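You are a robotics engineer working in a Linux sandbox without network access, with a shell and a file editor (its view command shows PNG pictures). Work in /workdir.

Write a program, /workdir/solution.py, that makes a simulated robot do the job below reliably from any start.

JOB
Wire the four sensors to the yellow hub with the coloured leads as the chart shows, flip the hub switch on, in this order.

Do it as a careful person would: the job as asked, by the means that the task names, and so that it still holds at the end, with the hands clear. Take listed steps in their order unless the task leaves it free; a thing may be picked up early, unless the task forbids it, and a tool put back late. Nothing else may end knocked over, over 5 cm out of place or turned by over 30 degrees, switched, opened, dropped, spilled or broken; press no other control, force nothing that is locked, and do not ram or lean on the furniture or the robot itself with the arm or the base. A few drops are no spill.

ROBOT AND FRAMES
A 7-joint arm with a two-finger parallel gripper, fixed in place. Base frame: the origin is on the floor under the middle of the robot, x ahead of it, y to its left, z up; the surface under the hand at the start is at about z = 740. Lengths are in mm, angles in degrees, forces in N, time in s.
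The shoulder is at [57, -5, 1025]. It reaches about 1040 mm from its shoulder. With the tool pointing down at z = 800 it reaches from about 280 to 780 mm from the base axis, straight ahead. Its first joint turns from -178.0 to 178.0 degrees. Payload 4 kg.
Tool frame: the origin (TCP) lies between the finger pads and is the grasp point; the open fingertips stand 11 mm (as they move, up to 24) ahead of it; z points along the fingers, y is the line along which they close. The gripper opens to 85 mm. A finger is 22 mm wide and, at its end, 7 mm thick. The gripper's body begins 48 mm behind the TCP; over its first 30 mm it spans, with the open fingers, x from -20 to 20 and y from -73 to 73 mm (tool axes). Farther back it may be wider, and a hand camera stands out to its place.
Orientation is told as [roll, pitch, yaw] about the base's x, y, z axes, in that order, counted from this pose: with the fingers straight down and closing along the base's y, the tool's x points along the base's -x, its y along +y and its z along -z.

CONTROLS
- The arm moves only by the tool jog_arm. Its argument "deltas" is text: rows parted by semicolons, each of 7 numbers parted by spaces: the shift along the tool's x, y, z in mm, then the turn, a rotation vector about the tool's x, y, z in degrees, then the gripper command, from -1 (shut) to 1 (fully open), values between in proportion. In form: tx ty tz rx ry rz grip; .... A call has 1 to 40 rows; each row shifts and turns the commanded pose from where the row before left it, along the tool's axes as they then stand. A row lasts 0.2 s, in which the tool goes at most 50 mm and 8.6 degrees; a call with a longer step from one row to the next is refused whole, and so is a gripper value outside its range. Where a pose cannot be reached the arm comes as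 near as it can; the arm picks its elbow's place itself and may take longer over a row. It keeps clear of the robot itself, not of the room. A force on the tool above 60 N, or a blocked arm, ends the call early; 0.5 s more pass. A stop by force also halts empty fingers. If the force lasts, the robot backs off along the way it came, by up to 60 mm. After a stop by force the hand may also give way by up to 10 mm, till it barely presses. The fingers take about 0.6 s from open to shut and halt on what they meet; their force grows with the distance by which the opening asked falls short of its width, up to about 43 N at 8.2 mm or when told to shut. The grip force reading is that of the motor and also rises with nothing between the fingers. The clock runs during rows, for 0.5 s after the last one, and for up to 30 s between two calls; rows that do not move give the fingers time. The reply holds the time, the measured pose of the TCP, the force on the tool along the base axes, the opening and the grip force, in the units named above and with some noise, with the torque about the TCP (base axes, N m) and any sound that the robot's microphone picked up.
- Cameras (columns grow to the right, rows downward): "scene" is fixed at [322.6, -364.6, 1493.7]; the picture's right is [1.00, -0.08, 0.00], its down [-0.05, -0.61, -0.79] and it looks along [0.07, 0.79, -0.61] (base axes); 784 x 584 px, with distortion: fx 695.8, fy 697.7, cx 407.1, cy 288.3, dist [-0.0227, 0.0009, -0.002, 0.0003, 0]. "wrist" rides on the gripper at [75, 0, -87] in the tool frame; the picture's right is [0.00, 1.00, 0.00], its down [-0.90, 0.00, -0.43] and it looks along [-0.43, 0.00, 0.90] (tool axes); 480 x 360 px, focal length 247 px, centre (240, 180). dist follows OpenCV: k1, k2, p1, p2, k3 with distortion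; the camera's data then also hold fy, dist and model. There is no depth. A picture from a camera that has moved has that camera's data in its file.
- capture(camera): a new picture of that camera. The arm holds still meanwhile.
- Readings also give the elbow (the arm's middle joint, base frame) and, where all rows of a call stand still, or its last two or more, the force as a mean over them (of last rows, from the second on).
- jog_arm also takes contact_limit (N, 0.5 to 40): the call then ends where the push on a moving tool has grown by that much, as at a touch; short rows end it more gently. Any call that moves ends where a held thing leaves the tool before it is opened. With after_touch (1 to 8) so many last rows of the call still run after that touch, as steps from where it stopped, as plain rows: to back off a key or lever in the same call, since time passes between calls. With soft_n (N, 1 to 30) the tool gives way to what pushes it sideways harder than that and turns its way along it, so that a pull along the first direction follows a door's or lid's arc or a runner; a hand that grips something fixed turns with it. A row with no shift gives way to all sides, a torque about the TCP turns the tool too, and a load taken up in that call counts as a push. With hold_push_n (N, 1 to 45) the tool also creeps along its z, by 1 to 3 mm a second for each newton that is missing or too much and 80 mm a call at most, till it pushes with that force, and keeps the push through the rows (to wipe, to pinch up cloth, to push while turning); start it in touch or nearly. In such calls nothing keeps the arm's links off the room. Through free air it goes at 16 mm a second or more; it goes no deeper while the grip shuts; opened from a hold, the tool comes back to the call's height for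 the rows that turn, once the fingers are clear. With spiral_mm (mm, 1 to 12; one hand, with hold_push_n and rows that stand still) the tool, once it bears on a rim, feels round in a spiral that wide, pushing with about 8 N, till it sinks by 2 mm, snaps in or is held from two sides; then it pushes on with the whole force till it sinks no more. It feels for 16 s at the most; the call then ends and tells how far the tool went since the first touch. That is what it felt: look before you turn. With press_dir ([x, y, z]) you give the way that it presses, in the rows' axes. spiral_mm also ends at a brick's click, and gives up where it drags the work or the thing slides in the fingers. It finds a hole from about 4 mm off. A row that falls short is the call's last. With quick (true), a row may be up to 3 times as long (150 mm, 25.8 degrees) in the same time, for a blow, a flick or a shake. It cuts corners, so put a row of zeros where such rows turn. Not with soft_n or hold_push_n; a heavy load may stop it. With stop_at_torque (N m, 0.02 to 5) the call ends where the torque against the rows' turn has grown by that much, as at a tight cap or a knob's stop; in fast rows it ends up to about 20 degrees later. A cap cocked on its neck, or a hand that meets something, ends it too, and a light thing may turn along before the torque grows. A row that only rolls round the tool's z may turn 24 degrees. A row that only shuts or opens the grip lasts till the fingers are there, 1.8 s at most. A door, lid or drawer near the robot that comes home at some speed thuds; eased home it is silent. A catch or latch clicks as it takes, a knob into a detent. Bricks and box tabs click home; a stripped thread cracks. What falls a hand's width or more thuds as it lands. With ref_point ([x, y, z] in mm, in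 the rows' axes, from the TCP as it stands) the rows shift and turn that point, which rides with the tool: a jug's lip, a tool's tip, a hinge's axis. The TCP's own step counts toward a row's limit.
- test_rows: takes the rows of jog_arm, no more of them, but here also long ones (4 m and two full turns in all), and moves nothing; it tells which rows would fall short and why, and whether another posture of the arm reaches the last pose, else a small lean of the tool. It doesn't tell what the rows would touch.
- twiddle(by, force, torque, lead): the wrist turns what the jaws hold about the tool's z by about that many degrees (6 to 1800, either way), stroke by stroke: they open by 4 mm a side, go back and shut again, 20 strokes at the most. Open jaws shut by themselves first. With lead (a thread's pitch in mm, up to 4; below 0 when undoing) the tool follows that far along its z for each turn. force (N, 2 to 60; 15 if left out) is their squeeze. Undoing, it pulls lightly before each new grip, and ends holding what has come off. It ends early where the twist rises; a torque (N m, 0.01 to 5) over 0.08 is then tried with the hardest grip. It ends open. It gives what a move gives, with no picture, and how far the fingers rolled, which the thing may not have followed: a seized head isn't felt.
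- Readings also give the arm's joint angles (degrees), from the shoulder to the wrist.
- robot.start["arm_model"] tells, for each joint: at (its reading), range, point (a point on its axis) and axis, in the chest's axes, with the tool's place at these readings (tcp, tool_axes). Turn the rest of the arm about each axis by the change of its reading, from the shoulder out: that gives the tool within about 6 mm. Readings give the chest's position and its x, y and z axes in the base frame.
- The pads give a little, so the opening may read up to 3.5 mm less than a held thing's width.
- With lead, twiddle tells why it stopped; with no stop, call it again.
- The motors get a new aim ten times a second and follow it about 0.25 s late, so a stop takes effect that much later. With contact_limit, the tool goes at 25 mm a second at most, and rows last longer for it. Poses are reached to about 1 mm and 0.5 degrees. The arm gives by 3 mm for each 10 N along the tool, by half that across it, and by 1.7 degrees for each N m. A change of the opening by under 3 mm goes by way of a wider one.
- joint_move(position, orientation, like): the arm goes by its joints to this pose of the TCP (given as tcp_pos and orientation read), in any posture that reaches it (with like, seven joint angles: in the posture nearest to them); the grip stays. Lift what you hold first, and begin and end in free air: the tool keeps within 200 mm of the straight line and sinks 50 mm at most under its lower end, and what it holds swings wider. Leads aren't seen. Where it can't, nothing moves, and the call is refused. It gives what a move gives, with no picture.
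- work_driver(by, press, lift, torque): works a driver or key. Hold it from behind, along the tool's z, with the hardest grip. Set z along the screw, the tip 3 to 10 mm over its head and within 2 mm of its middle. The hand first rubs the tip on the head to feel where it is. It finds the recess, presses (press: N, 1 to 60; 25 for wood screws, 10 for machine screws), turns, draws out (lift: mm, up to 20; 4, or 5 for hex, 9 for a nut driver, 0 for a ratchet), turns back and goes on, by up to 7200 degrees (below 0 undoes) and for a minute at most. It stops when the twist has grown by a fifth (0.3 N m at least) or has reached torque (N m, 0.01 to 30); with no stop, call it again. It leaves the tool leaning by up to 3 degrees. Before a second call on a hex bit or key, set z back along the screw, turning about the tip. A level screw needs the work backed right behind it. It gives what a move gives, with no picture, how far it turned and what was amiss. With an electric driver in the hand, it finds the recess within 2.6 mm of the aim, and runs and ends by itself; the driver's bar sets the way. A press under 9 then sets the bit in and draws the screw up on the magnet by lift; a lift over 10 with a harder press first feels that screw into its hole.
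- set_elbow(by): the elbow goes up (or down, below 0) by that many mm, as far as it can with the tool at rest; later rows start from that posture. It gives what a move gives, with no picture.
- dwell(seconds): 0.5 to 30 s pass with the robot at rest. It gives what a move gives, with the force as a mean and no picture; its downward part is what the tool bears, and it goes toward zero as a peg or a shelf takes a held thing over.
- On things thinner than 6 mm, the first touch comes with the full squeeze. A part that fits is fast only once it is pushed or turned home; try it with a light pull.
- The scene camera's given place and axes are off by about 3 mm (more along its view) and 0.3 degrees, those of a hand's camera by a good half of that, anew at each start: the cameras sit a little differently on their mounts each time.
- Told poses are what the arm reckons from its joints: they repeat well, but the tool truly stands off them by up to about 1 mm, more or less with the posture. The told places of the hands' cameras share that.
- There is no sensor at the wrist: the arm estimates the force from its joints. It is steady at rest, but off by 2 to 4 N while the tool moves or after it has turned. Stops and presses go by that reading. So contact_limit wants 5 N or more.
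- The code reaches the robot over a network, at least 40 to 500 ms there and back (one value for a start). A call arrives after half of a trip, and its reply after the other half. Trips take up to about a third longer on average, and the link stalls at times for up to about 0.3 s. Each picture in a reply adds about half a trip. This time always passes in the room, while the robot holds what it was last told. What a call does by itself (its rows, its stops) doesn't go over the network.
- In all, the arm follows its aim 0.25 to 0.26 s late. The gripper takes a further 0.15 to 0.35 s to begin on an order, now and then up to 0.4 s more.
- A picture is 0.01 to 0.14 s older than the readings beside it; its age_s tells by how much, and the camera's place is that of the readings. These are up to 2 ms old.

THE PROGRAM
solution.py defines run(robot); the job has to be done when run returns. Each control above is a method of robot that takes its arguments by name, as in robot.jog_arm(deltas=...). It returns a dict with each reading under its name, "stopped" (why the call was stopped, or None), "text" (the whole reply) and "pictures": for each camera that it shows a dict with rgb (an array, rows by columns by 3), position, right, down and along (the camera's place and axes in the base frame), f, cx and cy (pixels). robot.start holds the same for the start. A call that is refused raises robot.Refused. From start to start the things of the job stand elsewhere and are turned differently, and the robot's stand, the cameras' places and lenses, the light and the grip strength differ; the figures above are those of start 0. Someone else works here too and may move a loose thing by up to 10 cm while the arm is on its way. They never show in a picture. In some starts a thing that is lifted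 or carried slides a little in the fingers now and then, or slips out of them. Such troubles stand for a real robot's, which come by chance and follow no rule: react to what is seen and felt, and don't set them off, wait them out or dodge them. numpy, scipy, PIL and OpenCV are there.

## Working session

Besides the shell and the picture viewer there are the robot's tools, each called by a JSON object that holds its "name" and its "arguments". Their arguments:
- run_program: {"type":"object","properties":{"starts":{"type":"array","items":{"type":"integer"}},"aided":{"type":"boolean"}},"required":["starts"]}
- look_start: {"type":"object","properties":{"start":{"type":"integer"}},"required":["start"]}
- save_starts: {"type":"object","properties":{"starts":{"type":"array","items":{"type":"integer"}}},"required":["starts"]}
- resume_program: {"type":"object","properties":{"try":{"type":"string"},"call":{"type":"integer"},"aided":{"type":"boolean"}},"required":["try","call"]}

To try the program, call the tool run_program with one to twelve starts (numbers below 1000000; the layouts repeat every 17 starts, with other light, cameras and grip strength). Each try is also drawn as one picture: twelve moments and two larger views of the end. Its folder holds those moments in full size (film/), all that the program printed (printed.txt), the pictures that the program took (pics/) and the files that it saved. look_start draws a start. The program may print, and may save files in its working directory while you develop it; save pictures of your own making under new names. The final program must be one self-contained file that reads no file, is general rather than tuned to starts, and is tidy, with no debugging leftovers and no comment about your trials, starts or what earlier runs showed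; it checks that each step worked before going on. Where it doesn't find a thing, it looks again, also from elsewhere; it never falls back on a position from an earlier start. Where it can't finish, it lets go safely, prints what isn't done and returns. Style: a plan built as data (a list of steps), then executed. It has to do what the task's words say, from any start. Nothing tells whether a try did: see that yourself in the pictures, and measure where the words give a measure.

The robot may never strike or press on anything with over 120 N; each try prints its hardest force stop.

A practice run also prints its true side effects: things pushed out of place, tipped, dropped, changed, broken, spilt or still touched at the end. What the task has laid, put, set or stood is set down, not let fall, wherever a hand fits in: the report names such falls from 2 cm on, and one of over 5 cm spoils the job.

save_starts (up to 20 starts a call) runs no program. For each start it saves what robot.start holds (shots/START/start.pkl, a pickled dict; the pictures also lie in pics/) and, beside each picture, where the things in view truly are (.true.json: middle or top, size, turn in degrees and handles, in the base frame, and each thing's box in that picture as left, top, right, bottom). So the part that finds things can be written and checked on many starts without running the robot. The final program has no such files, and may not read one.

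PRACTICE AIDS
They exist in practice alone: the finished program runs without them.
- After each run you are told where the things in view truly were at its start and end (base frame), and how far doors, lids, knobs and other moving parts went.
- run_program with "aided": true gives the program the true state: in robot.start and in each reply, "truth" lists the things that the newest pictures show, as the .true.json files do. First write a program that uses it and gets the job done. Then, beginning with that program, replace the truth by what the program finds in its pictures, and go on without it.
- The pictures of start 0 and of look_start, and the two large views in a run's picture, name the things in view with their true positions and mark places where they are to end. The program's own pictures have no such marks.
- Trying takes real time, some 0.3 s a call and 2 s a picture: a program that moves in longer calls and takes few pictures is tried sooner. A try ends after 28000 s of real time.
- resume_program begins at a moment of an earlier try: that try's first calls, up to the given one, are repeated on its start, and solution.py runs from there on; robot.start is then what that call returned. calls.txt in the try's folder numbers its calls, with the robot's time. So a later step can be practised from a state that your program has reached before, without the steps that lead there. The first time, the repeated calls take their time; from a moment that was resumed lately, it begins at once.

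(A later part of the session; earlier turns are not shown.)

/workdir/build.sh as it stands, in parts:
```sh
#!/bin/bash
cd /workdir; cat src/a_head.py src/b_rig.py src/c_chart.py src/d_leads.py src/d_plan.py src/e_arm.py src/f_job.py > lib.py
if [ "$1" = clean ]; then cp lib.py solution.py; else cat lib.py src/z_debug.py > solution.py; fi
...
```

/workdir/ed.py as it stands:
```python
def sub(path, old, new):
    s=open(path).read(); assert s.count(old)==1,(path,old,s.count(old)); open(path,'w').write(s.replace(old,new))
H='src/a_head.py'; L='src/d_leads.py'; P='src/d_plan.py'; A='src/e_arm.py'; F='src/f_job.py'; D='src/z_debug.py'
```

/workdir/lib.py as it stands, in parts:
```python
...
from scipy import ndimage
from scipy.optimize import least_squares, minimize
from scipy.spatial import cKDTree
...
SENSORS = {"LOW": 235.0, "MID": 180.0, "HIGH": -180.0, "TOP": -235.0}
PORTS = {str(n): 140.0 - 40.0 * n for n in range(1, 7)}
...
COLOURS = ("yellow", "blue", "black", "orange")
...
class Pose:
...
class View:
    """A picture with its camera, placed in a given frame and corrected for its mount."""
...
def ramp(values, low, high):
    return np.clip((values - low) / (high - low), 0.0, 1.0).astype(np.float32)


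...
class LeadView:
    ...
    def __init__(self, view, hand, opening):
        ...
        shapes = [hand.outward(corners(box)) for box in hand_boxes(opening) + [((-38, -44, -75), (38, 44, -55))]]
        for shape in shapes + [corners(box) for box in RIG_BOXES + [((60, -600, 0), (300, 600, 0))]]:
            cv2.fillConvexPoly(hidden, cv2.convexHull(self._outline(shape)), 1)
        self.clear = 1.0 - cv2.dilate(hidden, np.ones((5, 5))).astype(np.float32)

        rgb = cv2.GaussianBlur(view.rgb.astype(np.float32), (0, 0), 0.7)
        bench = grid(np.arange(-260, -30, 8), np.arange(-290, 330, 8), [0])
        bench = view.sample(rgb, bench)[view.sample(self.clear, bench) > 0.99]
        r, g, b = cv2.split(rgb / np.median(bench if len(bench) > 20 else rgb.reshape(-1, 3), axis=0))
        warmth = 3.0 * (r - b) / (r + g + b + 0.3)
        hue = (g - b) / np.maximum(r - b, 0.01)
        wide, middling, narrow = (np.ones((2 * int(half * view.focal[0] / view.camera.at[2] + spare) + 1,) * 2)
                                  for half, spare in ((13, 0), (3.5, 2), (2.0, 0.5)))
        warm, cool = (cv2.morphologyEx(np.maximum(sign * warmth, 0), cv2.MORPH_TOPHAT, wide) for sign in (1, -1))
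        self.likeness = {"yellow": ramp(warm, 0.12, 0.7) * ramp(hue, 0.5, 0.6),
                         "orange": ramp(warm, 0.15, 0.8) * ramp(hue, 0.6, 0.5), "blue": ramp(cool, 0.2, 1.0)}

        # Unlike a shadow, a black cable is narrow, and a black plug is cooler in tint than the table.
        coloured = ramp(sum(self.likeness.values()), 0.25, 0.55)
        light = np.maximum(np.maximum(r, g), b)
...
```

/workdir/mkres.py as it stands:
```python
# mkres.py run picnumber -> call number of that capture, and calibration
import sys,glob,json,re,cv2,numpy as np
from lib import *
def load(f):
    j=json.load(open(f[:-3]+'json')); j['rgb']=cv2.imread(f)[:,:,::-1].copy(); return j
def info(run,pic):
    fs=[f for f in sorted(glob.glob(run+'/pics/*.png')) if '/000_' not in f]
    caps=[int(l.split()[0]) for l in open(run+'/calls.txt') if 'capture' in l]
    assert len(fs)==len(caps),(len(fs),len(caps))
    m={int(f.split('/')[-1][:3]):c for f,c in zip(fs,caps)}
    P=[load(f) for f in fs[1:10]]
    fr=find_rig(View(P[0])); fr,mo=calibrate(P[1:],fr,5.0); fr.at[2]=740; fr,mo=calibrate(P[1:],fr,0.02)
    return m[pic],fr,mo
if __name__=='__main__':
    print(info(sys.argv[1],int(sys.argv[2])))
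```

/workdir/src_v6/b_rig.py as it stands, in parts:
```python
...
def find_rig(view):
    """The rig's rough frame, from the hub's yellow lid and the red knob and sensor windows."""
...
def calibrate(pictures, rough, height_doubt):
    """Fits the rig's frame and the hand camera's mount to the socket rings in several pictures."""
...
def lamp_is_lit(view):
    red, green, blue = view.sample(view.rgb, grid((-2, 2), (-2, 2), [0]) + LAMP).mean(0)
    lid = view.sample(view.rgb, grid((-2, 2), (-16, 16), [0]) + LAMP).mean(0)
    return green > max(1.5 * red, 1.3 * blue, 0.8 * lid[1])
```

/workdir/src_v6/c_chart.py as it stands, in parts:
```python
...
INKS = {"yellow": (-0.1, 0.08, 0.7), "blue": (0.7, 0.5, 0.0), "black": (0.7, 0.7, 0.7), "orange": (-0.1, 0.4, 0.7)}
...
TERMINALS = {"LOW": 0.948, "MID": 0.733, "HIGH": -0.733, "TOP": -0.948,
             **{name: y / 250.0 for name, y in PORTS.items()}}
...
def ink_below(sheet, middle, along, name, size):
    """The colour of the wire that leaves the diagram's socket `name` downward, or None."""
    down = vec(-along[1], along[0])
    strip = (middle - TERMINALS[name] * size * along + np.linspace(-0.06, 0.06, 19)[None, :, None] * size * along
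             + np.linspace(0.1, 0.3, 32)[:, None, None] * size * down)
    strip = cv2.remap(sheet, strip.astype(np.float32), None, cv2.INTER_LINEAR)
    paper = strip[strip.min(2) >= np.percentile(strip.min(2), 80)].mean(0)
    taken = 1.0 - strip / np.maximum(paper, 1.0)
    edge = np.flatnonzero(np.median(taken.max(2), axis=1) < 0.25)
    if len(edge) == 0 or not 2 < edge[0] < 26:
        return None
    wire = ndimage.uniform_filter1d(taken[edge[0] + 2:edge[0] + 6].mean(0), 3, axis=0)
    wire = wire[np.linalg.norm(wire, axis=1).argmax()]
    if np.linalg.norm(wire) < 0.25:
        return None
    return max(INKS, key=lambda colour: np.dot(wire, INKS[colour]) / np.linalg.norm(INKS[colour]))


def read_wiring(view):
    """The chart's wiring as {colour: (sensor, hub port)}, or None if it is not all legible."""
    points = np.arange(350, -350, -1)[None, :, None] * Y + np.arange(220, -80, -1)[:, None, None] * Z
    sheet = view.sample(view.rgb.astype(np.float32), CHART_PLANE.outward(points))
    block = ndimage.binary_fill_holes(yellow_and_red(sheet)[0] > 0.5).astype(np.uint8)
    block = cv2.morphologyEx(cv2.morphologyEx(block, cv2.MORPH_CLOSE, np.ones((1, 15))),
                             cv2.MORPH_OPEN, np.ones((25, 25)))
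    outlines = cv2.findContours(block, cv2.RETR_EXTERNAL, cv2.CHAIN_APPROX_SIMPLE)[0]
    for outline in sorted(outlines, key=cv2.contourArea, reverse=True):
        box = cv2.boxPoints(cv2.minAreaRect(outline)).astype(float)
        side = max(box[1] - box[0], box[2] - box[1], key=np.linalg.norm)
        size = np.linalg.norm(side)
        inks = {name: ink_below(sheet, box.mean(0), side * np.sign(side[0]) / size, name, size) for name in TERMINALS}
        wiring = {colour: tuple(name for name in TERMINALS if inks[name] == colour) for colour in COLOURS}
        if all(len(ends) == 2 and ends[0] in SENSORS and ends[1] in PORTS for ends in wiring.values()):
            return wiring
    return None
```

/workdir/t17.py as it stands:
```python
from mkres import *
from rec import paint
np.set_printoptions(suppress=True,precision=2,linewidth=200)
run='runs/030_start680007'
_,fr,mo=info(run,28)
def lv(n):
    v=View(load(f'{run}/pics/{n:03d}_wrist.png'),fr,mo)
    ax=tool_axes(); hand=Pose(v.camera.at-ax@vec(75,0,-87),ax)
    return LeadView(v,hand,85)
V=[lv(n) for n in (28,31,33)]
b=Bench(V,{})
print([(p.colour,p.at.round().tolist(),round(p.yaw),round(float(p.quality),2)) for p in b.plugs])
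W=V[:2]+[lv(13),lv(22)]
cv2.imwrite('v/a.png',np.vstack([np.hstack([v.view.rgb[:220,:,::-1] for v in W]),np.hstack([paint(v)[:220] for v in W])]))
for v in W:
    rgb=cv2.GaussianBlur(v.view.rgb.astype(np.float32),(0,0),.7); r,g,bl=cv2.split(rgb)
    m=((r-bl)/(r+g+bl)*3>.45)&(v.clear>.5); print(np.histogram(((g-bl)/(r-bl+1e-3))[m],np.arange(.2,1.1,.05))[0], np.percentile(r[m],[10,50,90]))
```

View /workdir/v/a.png

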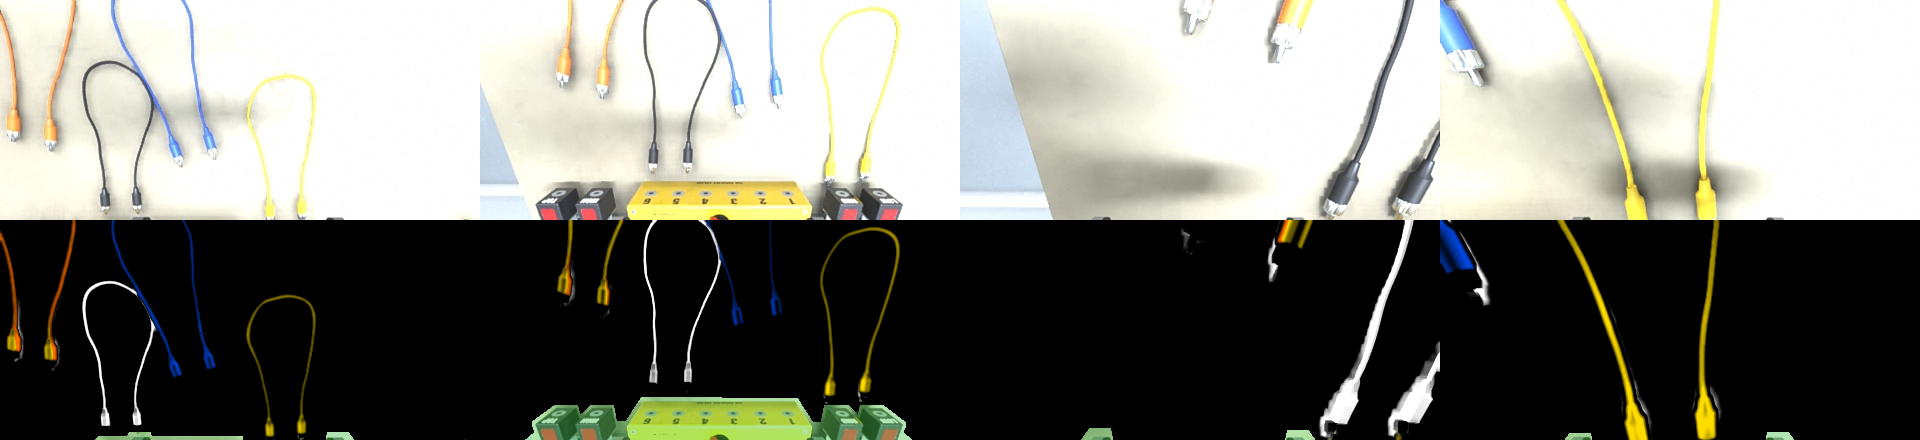

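```bash
cd /workdir && python3 - <<'E'
from ed import *
C='src/c_chart.py'; B='src/b_rig.py'
sub(L,'''        r, g, b = cv2.split(rgb / np.median(bench if len(bench) > 20 else rgb.reshape(-1, 3), axis=0))
        warmth = 3.0 * (r - b) / (r + g + b + 0.3)
        hue = (g - b) / np.maximum(r - b, 0.01)
''','''        table = np.median(bench if len(bench) > 20 else rgb.reshape(-1, 3), axis=0)
        r, g, b = cv2.split(rgb / table)

        # Overexposure washes the colours out, and makes orange yellower.
        warmth = np.interp(table.max(), (180, 252), (3.0, 5.0)) * (r - b) / (r + g + b + 0.3)
        hue = (g - b) / np.maximum(r - b, 0.01) - 0.25 * ramp(rgb[..., 0], 232, 254)
''')
sub(B,"return green > max(1.5 * red, 1.3 * blue, 0.8 * lid[1])","return green > max(0.98 * red, 0.98 * blue, 0.8 * lid[1])")
sub(C,'''"""The colour of the wire that leaves the diagram's socket `name` downward, or None."""''','''"""How like each ink the wire is that leaves the diagram's socket `name` downward; None if there is no wire."""''')
sub(C,'''    return max(INKS, key=lambda colour: np.dot(wire, INKS[colour]) / np.linalg.norm(INKS[colour]))
''','''    return {colour: np.dot(wire, ink) / np.linalg.norm(wire) / np.linalg.norm(ink) for colour, ink in INKS.items()}


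def sockets_by_colour(inks, names):
    """Of these sockets, the one for each colour in turn; empty unless they have one wire of each colour."""
    wired = [name for name in names if inks[name]]
    if len(wired) != len(COLOURS):
        return []
    likeness = np.array([[inks[name][colour] for name in wired] for colour in COLOURS])
    colours, matches = linear_sum_assignment(likeness, maximize=True)
    return [wired[i] for i in matches] if likeness[colours, matches].min() > 0.85 else []
''')
sub(C,'''        wiring = {colour: tuple(name for name in TERMINALS if inks[name] == colour) for colour in COLOURS}
        if all(len(ends) == 2 and ends[0] in SENSORS and ends[1] in PORTS for ends in wiring.values()):
            return wiring
''','''        sensors, ports = (sockets_by_colour(inks, names) for names in (SENSORS, PORTS))
        if sensors and ports:
            return dict(zip(COLOURS, zip(sensors, ports)))
''')
sub(H,"import least_squares, minimize","import least_squares, linear_sum_assignment, minimize")
E
./build.sh; python3 t17.py | head -1; cat > t18.py <<'E'
from mkres import *
import multiprocessing as mp
GOOD={'yellow':('LOW','3'),'blue':('MID','5'),'black':('HIGH','2'),'orange':('TOP','6')}
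def one(run):
    fs=[f for f in sorted(glob.glob(run+'/pics/*wrist.png')) if '/000_' not in f]
    P=[load(f) for f in fs[:22]]
    fr=find_rig(View(P[0])); fr,mo=calibrate(P[1:9],fr,5.0); fr.at[2]=740; fr,mo=calibrate(P[1:9],fr,0.02)
    level=np.median(P[0]['rgb'][:170,:,1]); out=[]
    C=[p for p in P[12:] if View(p,fr,mo).camera.at[2]>345 and p['along'][2]>-.7][:6]
    for target in (None,60,200,250,300):
        s=''
        for p in C:
            q={**p,'rgb':p['rgb'] if target is None else np.clip(p['rgb']*(target/level),0,255).astype(np.uint8)}
            w=read_wiring(View(q,fr,mo)); s+='.' if w==GOOD else '-' if w is None else 'X'
        out.append(s)
    return run[14:]+':'+'|'.join(out)
if __name__=='__main__':
    with mp.Pool() as p: print(' '.join(p.map(one,sorted(glob.glob('runs/030*')+glob.glob('runs/028*')+glob.glob('runs/01[78]*')))))
E
python3 t18.py
```

```text
[('yellow', [-46.0, 173.0, 7.0], 6, 0.74), ('yellow', [-52.0, 227.0, 7.0], 6, 0.72), ('blue', [-154.0, 26.0, 7.0], 13, 0.71), ('blue', [-167.0, 78.0, 7.0], 14, 0.71), ('black', [-69.0, -48.0, 7.0], -5, 0.74), ('black', [-67.0, -101.0, 7.0], -10, 0.74), ('orange', [-193.0, -204.0, 7.0], -22, 0.77), ('orange', [-180.0, -156.0, 7.0], -15, 0.71)]
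1003:..|..|..|--|-- 1004:..|..|..|.-|-- 1005:-..|-..|-.-|---|--- 1006:..|..|.-|..|-- 1007:.-.|...|.-.|---|--- 1008:..|..|..|--|-- 1009:..|..|..|..|-- 1010:..|..|.-|--|-- 1011:..|..|..|--|-- 1012:..|..|.-|--|-- 1013:..|..|..|--|-- 1014:..|..|..|.-|-- 1015:..|..|..|--|-- 1016:..|..|..|--|-- 1017:..|..|..|..|-. 1018:..|..|..|-.|-- 1019:..|..|..|--|-- 130777:..|.-|.-|.-|-- 262144:.-.|...|.--|---|--- 405913:..|..|..|--|-- 48211:..|..|..|--|-- 577001:..|..|--|--|-- 731055:..|..|..|.-|-- 999331:..|..|..|--|-- 75:..|..|..|--|-- 76:..|..|..|.-|-- 77:..|..|..|--|-- 78:..|..|..|--|-- 79:..|..|..|..|-- 80:..|..|..|--|-- 81:..|-.|-.|-.|-- 82:..|..|..|.-|-- 83:..|..|..|--|-- 84:..|..|.-|..|-- 86:..|..|..|--|-- 89:..|..|..|.-|-- 170001:..|..|..|..|.- 204000:..|..|..|--|-- 340014:..|.-|..|--|-- 34005:..|..|..|--|-- 425002:-.--.|..--.|----.|-----|----- 510004:..|..|..|--|-- 595008:..|..|.-|--|-- 680007:------|------|------|------|------ 68010:..|..|-.|--|-- 765009:..|..|..|.-|-- 850016:-..|...|.-.|---|--- 935011:..|..|..|--|--
```

```bash
cd /workdir && cat > t19.py <<'E'
from mkres import *
import lib,pickle,os
if not os.path.exists('charts.pkl'):
    D={}
    for run in sorted(glob.glob('runs/030*')+glob.glob('runs/02[589]*')+glob.glob('runs/01[78]*')):
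        fs=[f for f in sorted(glob.glob(run+'/pics/*wrist.png')) if '/000_' not in f]
        P=[load(f) for f in fs[:22]]
        fr=find_rig(View(P[0])); fr,mo=calibrate(P[1:9],fr,5.0); fr.at[2]=740; fr,mo=calibrate(P[1:9],fr,0.02)
        D[run[14:]]=(np.median(P[0]['rgb'][:170,:,1]),[p for p in P[12:] if View(p,fr,mo).camera.at[2]>345 and p['along'][2]>-.7][:6],(fr.at,fr.axes),(mo.at,mo.axes))
    pickle.dump(D,open('charts.pkl','wb'))
D=pickle.load(open('charts.pkl','rb')); ims=[]
ib=lib.ink_below
def spy(sheet,middle,along,name,size):
    r=ib(sheet,middle,along,name,size); print(name,r and f'{max(r,key=r.get)[:3]}{max(r.values()):.2f}',end=' ')
    if name=='LOW':
        print(round(size),end=' '); ims.append(cv2.resize(cv2.getRectSubPix(sheet.astype(np.uint8),(320,130),(middle[0],middle[1]+15)),None,fx=2,fy=2)[:,:,::-1])
    return r
lib.ink_below=spy
for k,i,t in (('680007',2,0),('680007',5,0),('425002',0,0),('425002',2,0),('577001',0,200),('1005',0,0)):
    lev,C,fr,mo=D[k]; p=C[i]; n=len(ims)
    read_wiring(View({**p,'rgb':np.clip(p['rgb']*(t/lev if t else 1.),0,255).astype(np.uint8)},Pose(*fr),Pose(*mo))); print(k); del ims[n+1:]
while len(ims)<6: ims.append(ims[0]*0)
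cv2.imwrite('v/a.png',np.vstack([np.hstack(ims[:3]),np.hstack(ims[3:])]))
E
python3 t19.py
```

```text
680007
LOW None 44 MID None HIGH None TOP None 1 None 2 None 3 None 4 None 5 None 6 None LOW None 40 MID None HIGH None TOP None 1 None 2 None 3 None 4 None 5 None 6 None 680007
LOW None 181 MID blu1.00 HIGH bla1.00 TOP ora1.00 1 None 2 bla1.00 3 yel0.98 4 None 5 blu1.00 6 ora1.00 425002
LOW None 181 MID blu1.00 HIGH bla1.00 TOP ora1.00 1 None 2 bla1.00 3 yel0.99 4 None 5 blu1.00 6 ora1.00 425002
LOW yel0.98 189 MID blu1.00 HIGH bla1.00 TOP ora0.99 1 None 2 bla1.00 3 yel0.98 4 None 5 blu1.00 6 ora0.99 577001
LOW None 180 MID blu1.00 HIGH bla1.00 TOP ora1.00 1 None 2 bla1.00 3 yel0.98 4 None 5 blu1.00 6 ora1.00 1005
```

View /workdir/v/a.png

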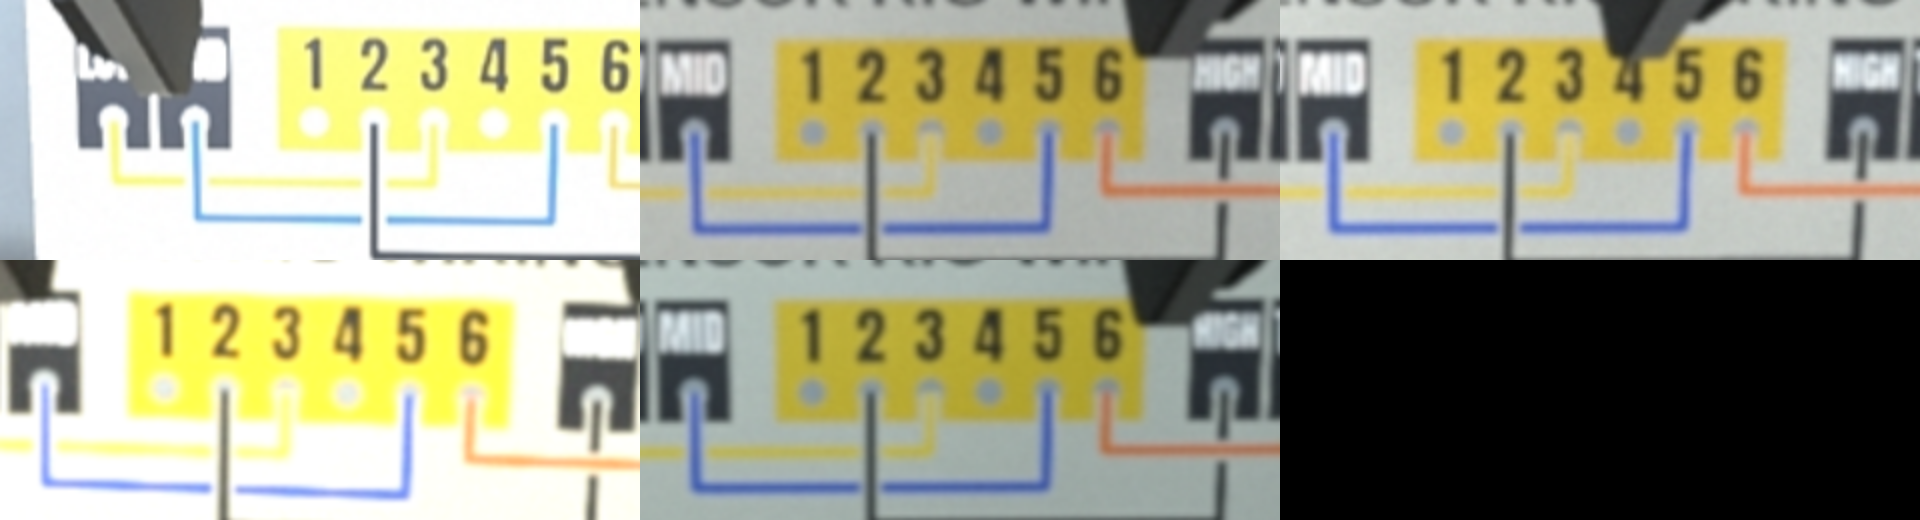

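```bash
cd /workdir && cat src/c_chart.py && cat t18.py && cat t19.py && wc -l src/*.py
```

```text
# ---------------------------------------------------------------- reading the chart

# The share of the paper's red, green and blue that each ink takes away.
INKS = {"yellow": (-0.1, 0.08, 0.7), "blue": (0.7, 0.5, 0.0), "black": (0.7, 0.7, 0.7), "orange": (-0.1, 0.4, 0.7)}
# Where the diagram draws each socket, in widths of its yellow hub, to the left of that hub's middle.
TERMINALS = {"LOW": 0.948, "MID": 0.733, "HIGH": -0.733, "TOP": -0.948,
             **{name: y / 250.0 for name, y in PORTS.items()}}
CHART_PLANE = Pose(vec(200, 0, 133), heading(0, -35))


def ink_below(sheet, middle, along, name, size):
    """How like each ink the wire is that leaves the diagram's socket `name` downward; None if there is no wire."""
    down = vec(-along[1], along[0])
    strip = (middle - TERMINALS[name] * size * along + np.linspace(-0.06, 0.06, 19)[None, :, None] * size * along
             + np.linspace(0.1, 0.3, 32)[:, None, None] * size * down)
    strip = cv2.remap(sheet, strip.astype(np.float32), None, cv2.INTER_LINEAR)
    paper = strip[strip.min(2) >= np.percentile(strip.min(2), 80)].mean(0)
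    taken = 1.0 - strip / np.maximum(paper, 1.0)
    edge = np.flatnonzero(np.median(taken.max(2), axis=1) < 0.25)
    if len(edge) == 0 or not 2 < edge[0] < 26:
        return None
    wire = ndimage.uniform_filter1d(taken[edge[0] + 2:edge[0] + 6].mean(0), 3, axis=0)
    wire = wire[np.linalg.norm(wire, axis=1).argmax()]
    if np.linalg.norm(wire) < 0.25:
        return None
    return {colour: np.dot(wire, ink) / np.linalg.norm(wire) / np.linalg.norm(ink) for colour, ink in INKS.items()}


def sockets_by_colour(inks, names):
    """Of these sockets, the one for each colour in turn; empty unless they have one wire of each colour."""
    wired = [name for name in names if inks[name]]
    if len(wired) != len(COLOURS):
        return []
    likeness = np.array([[inks[name][colour] for name in wired] for colour in COLOURS])
    colours, matches = linear_sum_assignment(likeness, maximize=True)
    return [wired[i] for i in matches] if likeness[colours, matches].min() > 0.85 else []


def read_wiring(view):
    """The chart's wiring as {colour: (sensor, hub port)}, or None if it is not all legible."""
    points = np.arange(350, -350, -1)[None, :, None] * Y + np.arange(220, -80, -1)[:, None, None] * Z
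    sheet = view.sample(view.rgb.astype(np.float32), CHART_PLANE.outward(points))
    block = ndimage.binary_fill_holes(yellow_and_red(sheet)[0] > 0.5).astype(np.uint8)
    block = cv2.morphologyEx(cv2.morphologyEx(block, cv2.MORPH_CLOSE, np.ones((1, 15))),
                             cv2.MORPH_OPEN, np.ones((25, 25)))
    outlines = cv2.findContours(block, cv2.RETR_EXTERNAL, cv2.CHAIN_APPROX_SIMPLE)[0]
    for outline in sorted(outlines, key=cv2.contourArea, reverse=True):
        box = cv2.boxPoints(cv2.minAreaRect(outline)).astype(float)
        side = max(box[1] - box[0], box[2] - box[1], key=np.linalg.norm)
        size = np.linalg.norm(side)
        inks = {name: ink_below(sheet, box.mean(0), side * np.sign(side[0]) / size, name, size) for name in TERMINALS}
        sensors, ports = (sockets_by_colour(inks, names) for names in (SENSORS, PORTS))
        if sensors and ports:
            return dict(zip(COLOURS, zip(sensors, ports)))
    return None


from mkres import *
import multiprocessing as mp
GOOD={'yellow':('LOW','3'),'blue':('MID','5'),'black':('HIGH','2'),'orange':('TOP','6')}
def one(run):
    fs=[f for f in sorted(glob.glob(run+'/pics/*wrist.png')) if '/000_' not in f]
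    P=[load(f) for f in fs[:22]]
    fr=find_rig(View(P[0])); fr,mo=calibrate(P[1:9],fr,5.0); fr.at[2]=740; fr,mo=calibrate(P[1:9],fr,0.02)
    level=np.median(P[0]['rgb'][:170,:,1]); out=[]
    C=[p for p in P[12:] if View(p,fr,mo).camera.at[2]>345 and p['along'][2]>-.7][:6]
    for target in (None,60,200,250,300):
        s=''
        for p in C:
            q={**p,'rgb':p['rgb'] if target is None else np.clip(p['rgb']*(target/level),0,255).astype(np.uint8)}
            w=read_wiring(View(q,fr,mo)); s+='.' if w==GOOD else '-' if w is None else 'X'
        out.append(s)
    return run[14:]+':'+'|'.join(out)
if __name__=='__main__':
    with mp.Pool() as p: print(' '.join(p.map(one,sorted(glob.glob('runs/030*')+glob.glob('runs/028*')+glob.glob('runs/01[78]*')))))
from mkres import *
import lib,pickle,os
if not os.path.exists('charts.pkl'):
    D={}
    for run in sorted(glob.glob('runs/030*')+glob.glob('runs/02[589]*')+glob.glob('runs/01[78]*')):
        fs=[f for f in sorted(glob.glob(run+'/pics/*wrist.png')) if '/000_' not in f]
        P=[load(f) for f in fs[:22]]
        fr=find_rig(View(P[0])); fr,mo=calibrate(P[1:9],fr,5.0); fr.at[2]=740; fr,mo=calibrate(P[1:9],fr,0.02)
        D[run[14:]]=(np.median(P[0]['rgb'][:170,:,1]),[p for p in P[12:] if View(p,fr,mo).camera.at[2]>345 and p['along'][2]>-.7][:6],(fr.at,fr.axes),(mo.at,mo.axes))
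    pickle.dump(D,open('charts.pkl','wb'))
D=pickle.load(open('charts.pkl','rb')); ims=[]
ib=lib.ink_below
def spy(sheet,middle,along,name,size):
    r=ib(sheet,middle,along,name,size); print(name,r and f'{max(r,key=r.get)[:3]}{max(r.values()):.2f}',end=' ')
    if name=='LOW':
        print(round(size),end=' '); ims.append(cv2.resize(cv2.getRectSubPix(sheet.astype(np.uint8),(320,130),(middle[0],middle[1]+15)),None,fx=2,fy=2)[:,:,::-1])
    return r
lib.ink_below=spy
for k,i,t in (('680007',2,0),('680007',5,0),('425002',0,0),('425002',2,0),('577001',0,200),('1005',0,0)):
    lev,C,fr,mo=D[k]; p=C[i]; n=len(ims)
    read_wiring(View({**p,'rgb':np.clip(p['rgb']*(t/lev if t else 1.),0,255).astype(np.uint8)},Pose(*fr),Pose(*mo))); print(k); del ims[n+1:]
while len(ims)<6: ims.append(ims[0]*0)
cv2.imwrite('v/a.png',np.vstack([np.hstack(ims[:3]),np.hstack(ims[3:])]))
  160 src/a_head.py
   94 src/b_rig.py
   57 src/c_chart.py
  270 src/d_leads.py
  191 src/d_plan.py
  103 src/e_arm.py
  399 src/f_job.py
   86 src/z_debug.py
   22 src/zz_faults.py
 1382 total
```

```bash
cd /workdir && cat src/a_head.py src/b_rig.py
```

```text
"""Wire four sensors to the yellow hub as the chart shows, then switch the hub on.

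Lengths are in mm, angles in degrees. Most of the work is done in the rig's frame: its origin
is on the table under the hub switch, x points into the sockets, y to the left and z up.
"""
import functools
from dataclasses import dataclass, field, replace
from typing import Callable

import cv2
import numpy as np
from scipy import ndimage
from scipy.optimize import least_squares, linear_sum_assignment, minimize
from scipy.spatial import cKDTree
from scipy.spatial.transform import Rotation

X, Y, Z = np.eye(3)

# The rig. Boxes are given by two opposite corners.
TABLE_Z = 740.0
FACE_X, SOCKET_Z = -27.0, 46.0
SENSORS = {"LOW": 235.0, "MID": 180.0, "HIGH": -180.0, "TOP": -235.0}
PORTS = {str(n): 140.0 - 40.0 * n for n in range(1, 7)}
SOCKETS = {**SENSORS, **PORTS}
RING_RADIUS, HOLE_RADIUS = 9.0, 3.3
HUB_TOP, KNOB_TOP = 80.0, 102.0
KNOB_WIDTH, KNOB_OFF, KNOB_ON = 12.0, 45.0, -45.0
LAMP = (10.0, -75.0, 82.0)
RIG_BOXES = [((FACE_X, -124, 0), (31, 124, HUB_TOP)), ((-20, -20, HUB_TOP), (20, 20, KNOB_TOP)),
             ((18, -290, 0), (70, 290, 60))]
RIG_BOXES += [((FACE_X, y - 15, 27), (20, y + 15, 76)) for y in SENSORS.values()]

# The leads. Places along a plug count from its middle toward its pin.
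COLOURS = ("yellow", "blue", "black", "orange")
PLUG_RADIUS, PLUG_HALF, COLLAR_AT, PIN_LENGTH = 7.0, 26.0, 7.0, 10.0
CABLE_RADIUS = 2.0
SEATED_X = FACE_X + PIN_LENGTH - PLUG_HALF

# The hand.
FULL_OPENING = 85.0
TOOL_DOWN = np.diag([-1.0, 1.0, -1.0])


class Trouble(Exception):
    """A step did not work."""


# ---------------------------------------------------------------- geometry

def vec(*values):
    return np.array(values, float)


def wrap(angle):
    return (angle + 180.0) % 360.0 - 180.0


def heading(yaw, pitch=0.0):
    """Axes whose x points toward `yaw`, raised by `pitch`."""
    cy, sy, cp, sp = (f(np.radians(a)) for a in (yaw, pitch) for f in (np.cos, np.sin))
    return np.array([[cy * cp, -sy, -cy * sp], [sy * cp, cy, -sy * sp], [sp, 0.0, cp]])


def tool_axes(yaw=0.0, lean=0.0):
    """Fingers down and the camera looking toward `yaw`; `lean` tips the wrist back."""
    return heading(yaw, lean) @ TOOL_DOWN


def grid(xs, ys, zs):
    return np.stack(np.meshgrid(xs, ys, zs, indexing="ij"), -1).reshape(-1, 3).astype(float)


def corners(box):
    return grid(*zip(*box))


@dataclass
class Pose:
    at: np.ndarray
    axes: np.ndarray

    def outward(self, points):
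        return np.asarray(points) @ self.axes.T + self.at

    def inward(self, points):
        return (np.asarray(points) - self.at) @ self.axes

    def inverse(self):
        return Pose(-self.at @ self.axes, self.axes.T)

    def shifted(self, by):
        return Pose(self.at + by, self.axes)

    def __matmul__(self, other):
        return Pose(self.outward(other.at), self.axes @ other.axes)


BASE = Pose(np.zeros(3), np.eye(3))


def hand_at(x, y, z, yaw=0.0, lean=0.0):
    return Pose(vec(x, y, z), tool_axes(yaw, lean))


def socket_place(name):
    return vec(FACE_X, SOCKETS[name], SOCKET_Z)


class View:
    """A picture with its camera, placed in a given frame and corrected for its mount."""

    def __init__(self, picture, frame=BASE, mount=BASE):
        told = Pose(np.array(picture["position"], float),
                    np.column_stack([picture[key] for key in ("right", "down", "along")]))
        self.camera = frame.inverse() @ told @ mount
        self.rgb = picture["rgb"]
        self.focal = vec(picture["f"], picture.get("fy", picture["f"]))
        self.centre = vec(picture["cx"], picture["cy"]) - 0.5
        self.radial = np.asarray(picture.get("dist", (0.0, 0.0)))[:2]

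    def project(self, points):
        local = self.camera.inward(points)
        flat = local[..., :2] / np.maximum(local[..., 2:], 1.0)
        if self.radial.any():
            flat = flat * self._swell(flat)
        return flat * self.focal + self.centre

    def _swell(self, flat):
        r2 = np.minimum((flat ** 2).sum(-1, keepdims=True), 2.0)
        return 1.0 + self.radial[0] * r2 + self.radial[1] * r2 ** 2

    def rays(self, pixels):
        flat = (np.asarray(pixels, float) - self.centre) / self.focal
        flat = flat / self._swell(flat)
        return np.concatenate([flat, np.ones_like(flat[..., :1])], -1) @ self.camera.axes.T

    def at_height(self, pixels, z):
        rays = self.rays(pixels)
        return self.camera.at + rays * ((z - self.camera.at[2]) / rays[..., 2])[..., None]

    def sample(self, image, points):
        """The values of `image` where a list or table of points appears; zero outside it."""
        pixels = self.project(points).astype(np.float32)
        table = pixels if pixels.ndim == 3 else pixels[None]
        values = cv2.remap(image, table, None, cv2.INTER_LINEAR)
        return values if pixels.ndim == 3 else values[0]


def ramp(values, low, high):
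    return np.clip((values - low) / (high - low), 0.0, 1.0).astype(np.float32)


def polish(score, start, steps):
    """Climbs `score` from `start`; gives the best arguments and their score."""
    simplex = np.vstack([start, start + np.diag(steps)])
    best = minimize(lambda v: -score(v), start, method="Nelder-Mead",
                    options={"initial_simplex": simplex, "xatol": 0.05, "fatol": 1e-4, "maxfev": 300})
    return best.x, -best.fun


# ---------------------------------------------------------------- seeing the rig

def yellow_and_red(rgb):
    r, g, b = cv2.split(cv2.GaussianBlur(rgb.astype(np.float32), (0, 0), 0.8))
    warmth = (r - b) / (r + 12.0)
    hue = (g - b) / np.maximum(r - b, 1.0)
    return ramp(warmth, 0.35, 0.55) * ramp(hue, 0.5, 0.65), ramp(warmth, 0.25, 0.45) * ramp(hue, 0.22, 0.12)


def find_rig(view):
    """The rig's rough frame, from the hub's yellow lid and the red knob and sensor windows."""
    yellow, red = yellow_and_red(view.rgb)
    red_marks = np.array([(0, 0, KNOB_TOP - 6)] + [(-6, y, 76) for y in SENSORS.values()], float)
    lid = grid((-20, 0, 22), (-116, -100, -60, -40, 40, 60, 80, 100, 116), [HUB_TOP])
    around = np.vstack([grid((-20, 0, 20), (-175, 175), [HUB_TOP]),
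                        grid([42], np.linspace(-110, 110, 8), [HUB_TOP]),
                        grid([FACE_X - 12], np.linspace(-110, 110, 8), [0])])
    front = grid([FACE_X], np.linspace(-115, 115, 8), [14])
    hub = np.vstack([lid, front])
    soft_red = cv2.GaussianBlur(cv2.dilate(red, np.ones((3, 3))), (0, 0), 2.0)
    soft_yellow = cv2.GaussianBlur(yellow, (0, 0), 1.5)

    def frame_of(guess):
        return Pose(vec(guess[0], guess[1], TABLE_Z), heading(guess[2]))

    def score(guess):
        frame = frame_of(guess)
        return (view.sample(soft_yellow, frame.outward(hub)).mean()
                - view.sample(soft_yellow, frame.outward(around)).mean()
                + view.sample(soft_red, frame.outward(red_marks)).mean())

    _, _, stats, middles = cv2.connectedComponentsWithStats((red > 0.4).astype(np.uint8))
    guesses = []
    for blob in 1 + np.argsort(-stats[1:, cv2.CC_STAT_AREA])[:25]:
        for mark in red_marks:
            place = view.at_height(middles[blob], TABLE_Z + mark[2])
            if np.hypot(*place[:2]) < 1100:
                outward = np.degrees(np.arctan2(place[1], place[0]))
                guesses += [vec(*(place - heading(yaw) @ mark)[:2], yaw) for yaw in outward + np.arange(-84, 85, 3)]
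    if not guesses:
        return None
    best, quality = polish(score, max(guesses, key=score), (4, 4, 2))
    return frame_of(best) if quality > 1.15 else None


def find_ring(view, place, reach):
    """The pixel of the socket ring within `reach` of `place` on the rig's face, or None."""
    if np.dot(place - view.camera.at, X) < 0.3 * np.linalg.norm(place - view.camera.at):
        return None
    step, half = 0.4, 30
    offsets = step * np.arange(-half - int(reach / step), half + int(reach / step) + 1)
    patch = place + offsets[None, :, None] * Y + offsets[:, None, None] * Z
    radius = step * np.hypot(*np.mgrid[-half:half + 1, -half:half + 1])
    ring = cv2.GaussianBlur(((radius > HOLE_RADIUS) & (radius < RING_RADIUS)).astype(np.float32), (0, 0), 2.0)
    match = cv2.matchTemplate(view.sample(view.rgb[..., 2].astype(np.float32), patch), ring, cv2.TM_CCOEFF_NORMED)
    row, column = np.unravel_index(match.argmax(), match.shape)
    if match.max() < 0.75 or not (0 < row < len(match) - 1 and 0 < column < len(match) - 1):
        return None
    up, left = (offsets[half + i] + step * 0.5 * (a - c) / min(a - 2 * b + c, -1e-6) for i, (a, b, c) in
                ((row, match[row - 1:row + 2, column]), (column, match[row, column - 1:column + 2])))
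    return view.project(place + left * Y + up * Z)


def calibrate(pictures, rough, height_doubt):
    """Fits the rig's frame and the hand camera's mount to the socket rings in several pictures."""
    def unpack(values):
        return (rough @ Pose(values[:3], heading(values[3])),
                Pose(values[4:7], Rotation.from_rotvec(values[7:], degrees=True).as_matrix()))

    def misses(values, sightings):
        return np.concatenate([View(picture, *unpack(values)).project(place) - pixel
                               for picture, place, pixel in sightings])

    spread = vec(30, 30, height_doubt, 5, 2, 2, 3, 0.2, 0.2, 0.2)
    values = np.zeros(10)
    for reach in (17, 8, 3):
        sightings = [(picture, place, find_ring(View(picture, *unpack(values)), place, reach))
                     for picture in pictures for place in map(socket_place, SOCKETS)]
        sightings = [sighting for sighting in sightings if sighting[2] is not None]
        if len(sightings) < 2 * len(pictures):
            raise Trouble("too few sockets are seen")
        values = least_squares(lambda v: np.concatenate([misses(v, sightings) / 0.5, v / spread]),
                               values, loss="soft_l1").x
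    if np.median(np.abs(misses(values, sightings))) > 0.8:
        raise Trouble("the sockets seen do not fit the rig")
    return unpack(values)


def lamp_is_lit(view):
    red, green, blue = view.sample(view.rgb, grid((-2, 2), (-2, 2), [0]) + LAMP).mean(0)
    lid = view.sample(view.rgb, grid((-2, 2), (-16, 16), [0]) + LAMP).mean(0)
    return green > max(0.98 * red, 0.98 * blue, 0.8 * lid[1])
```

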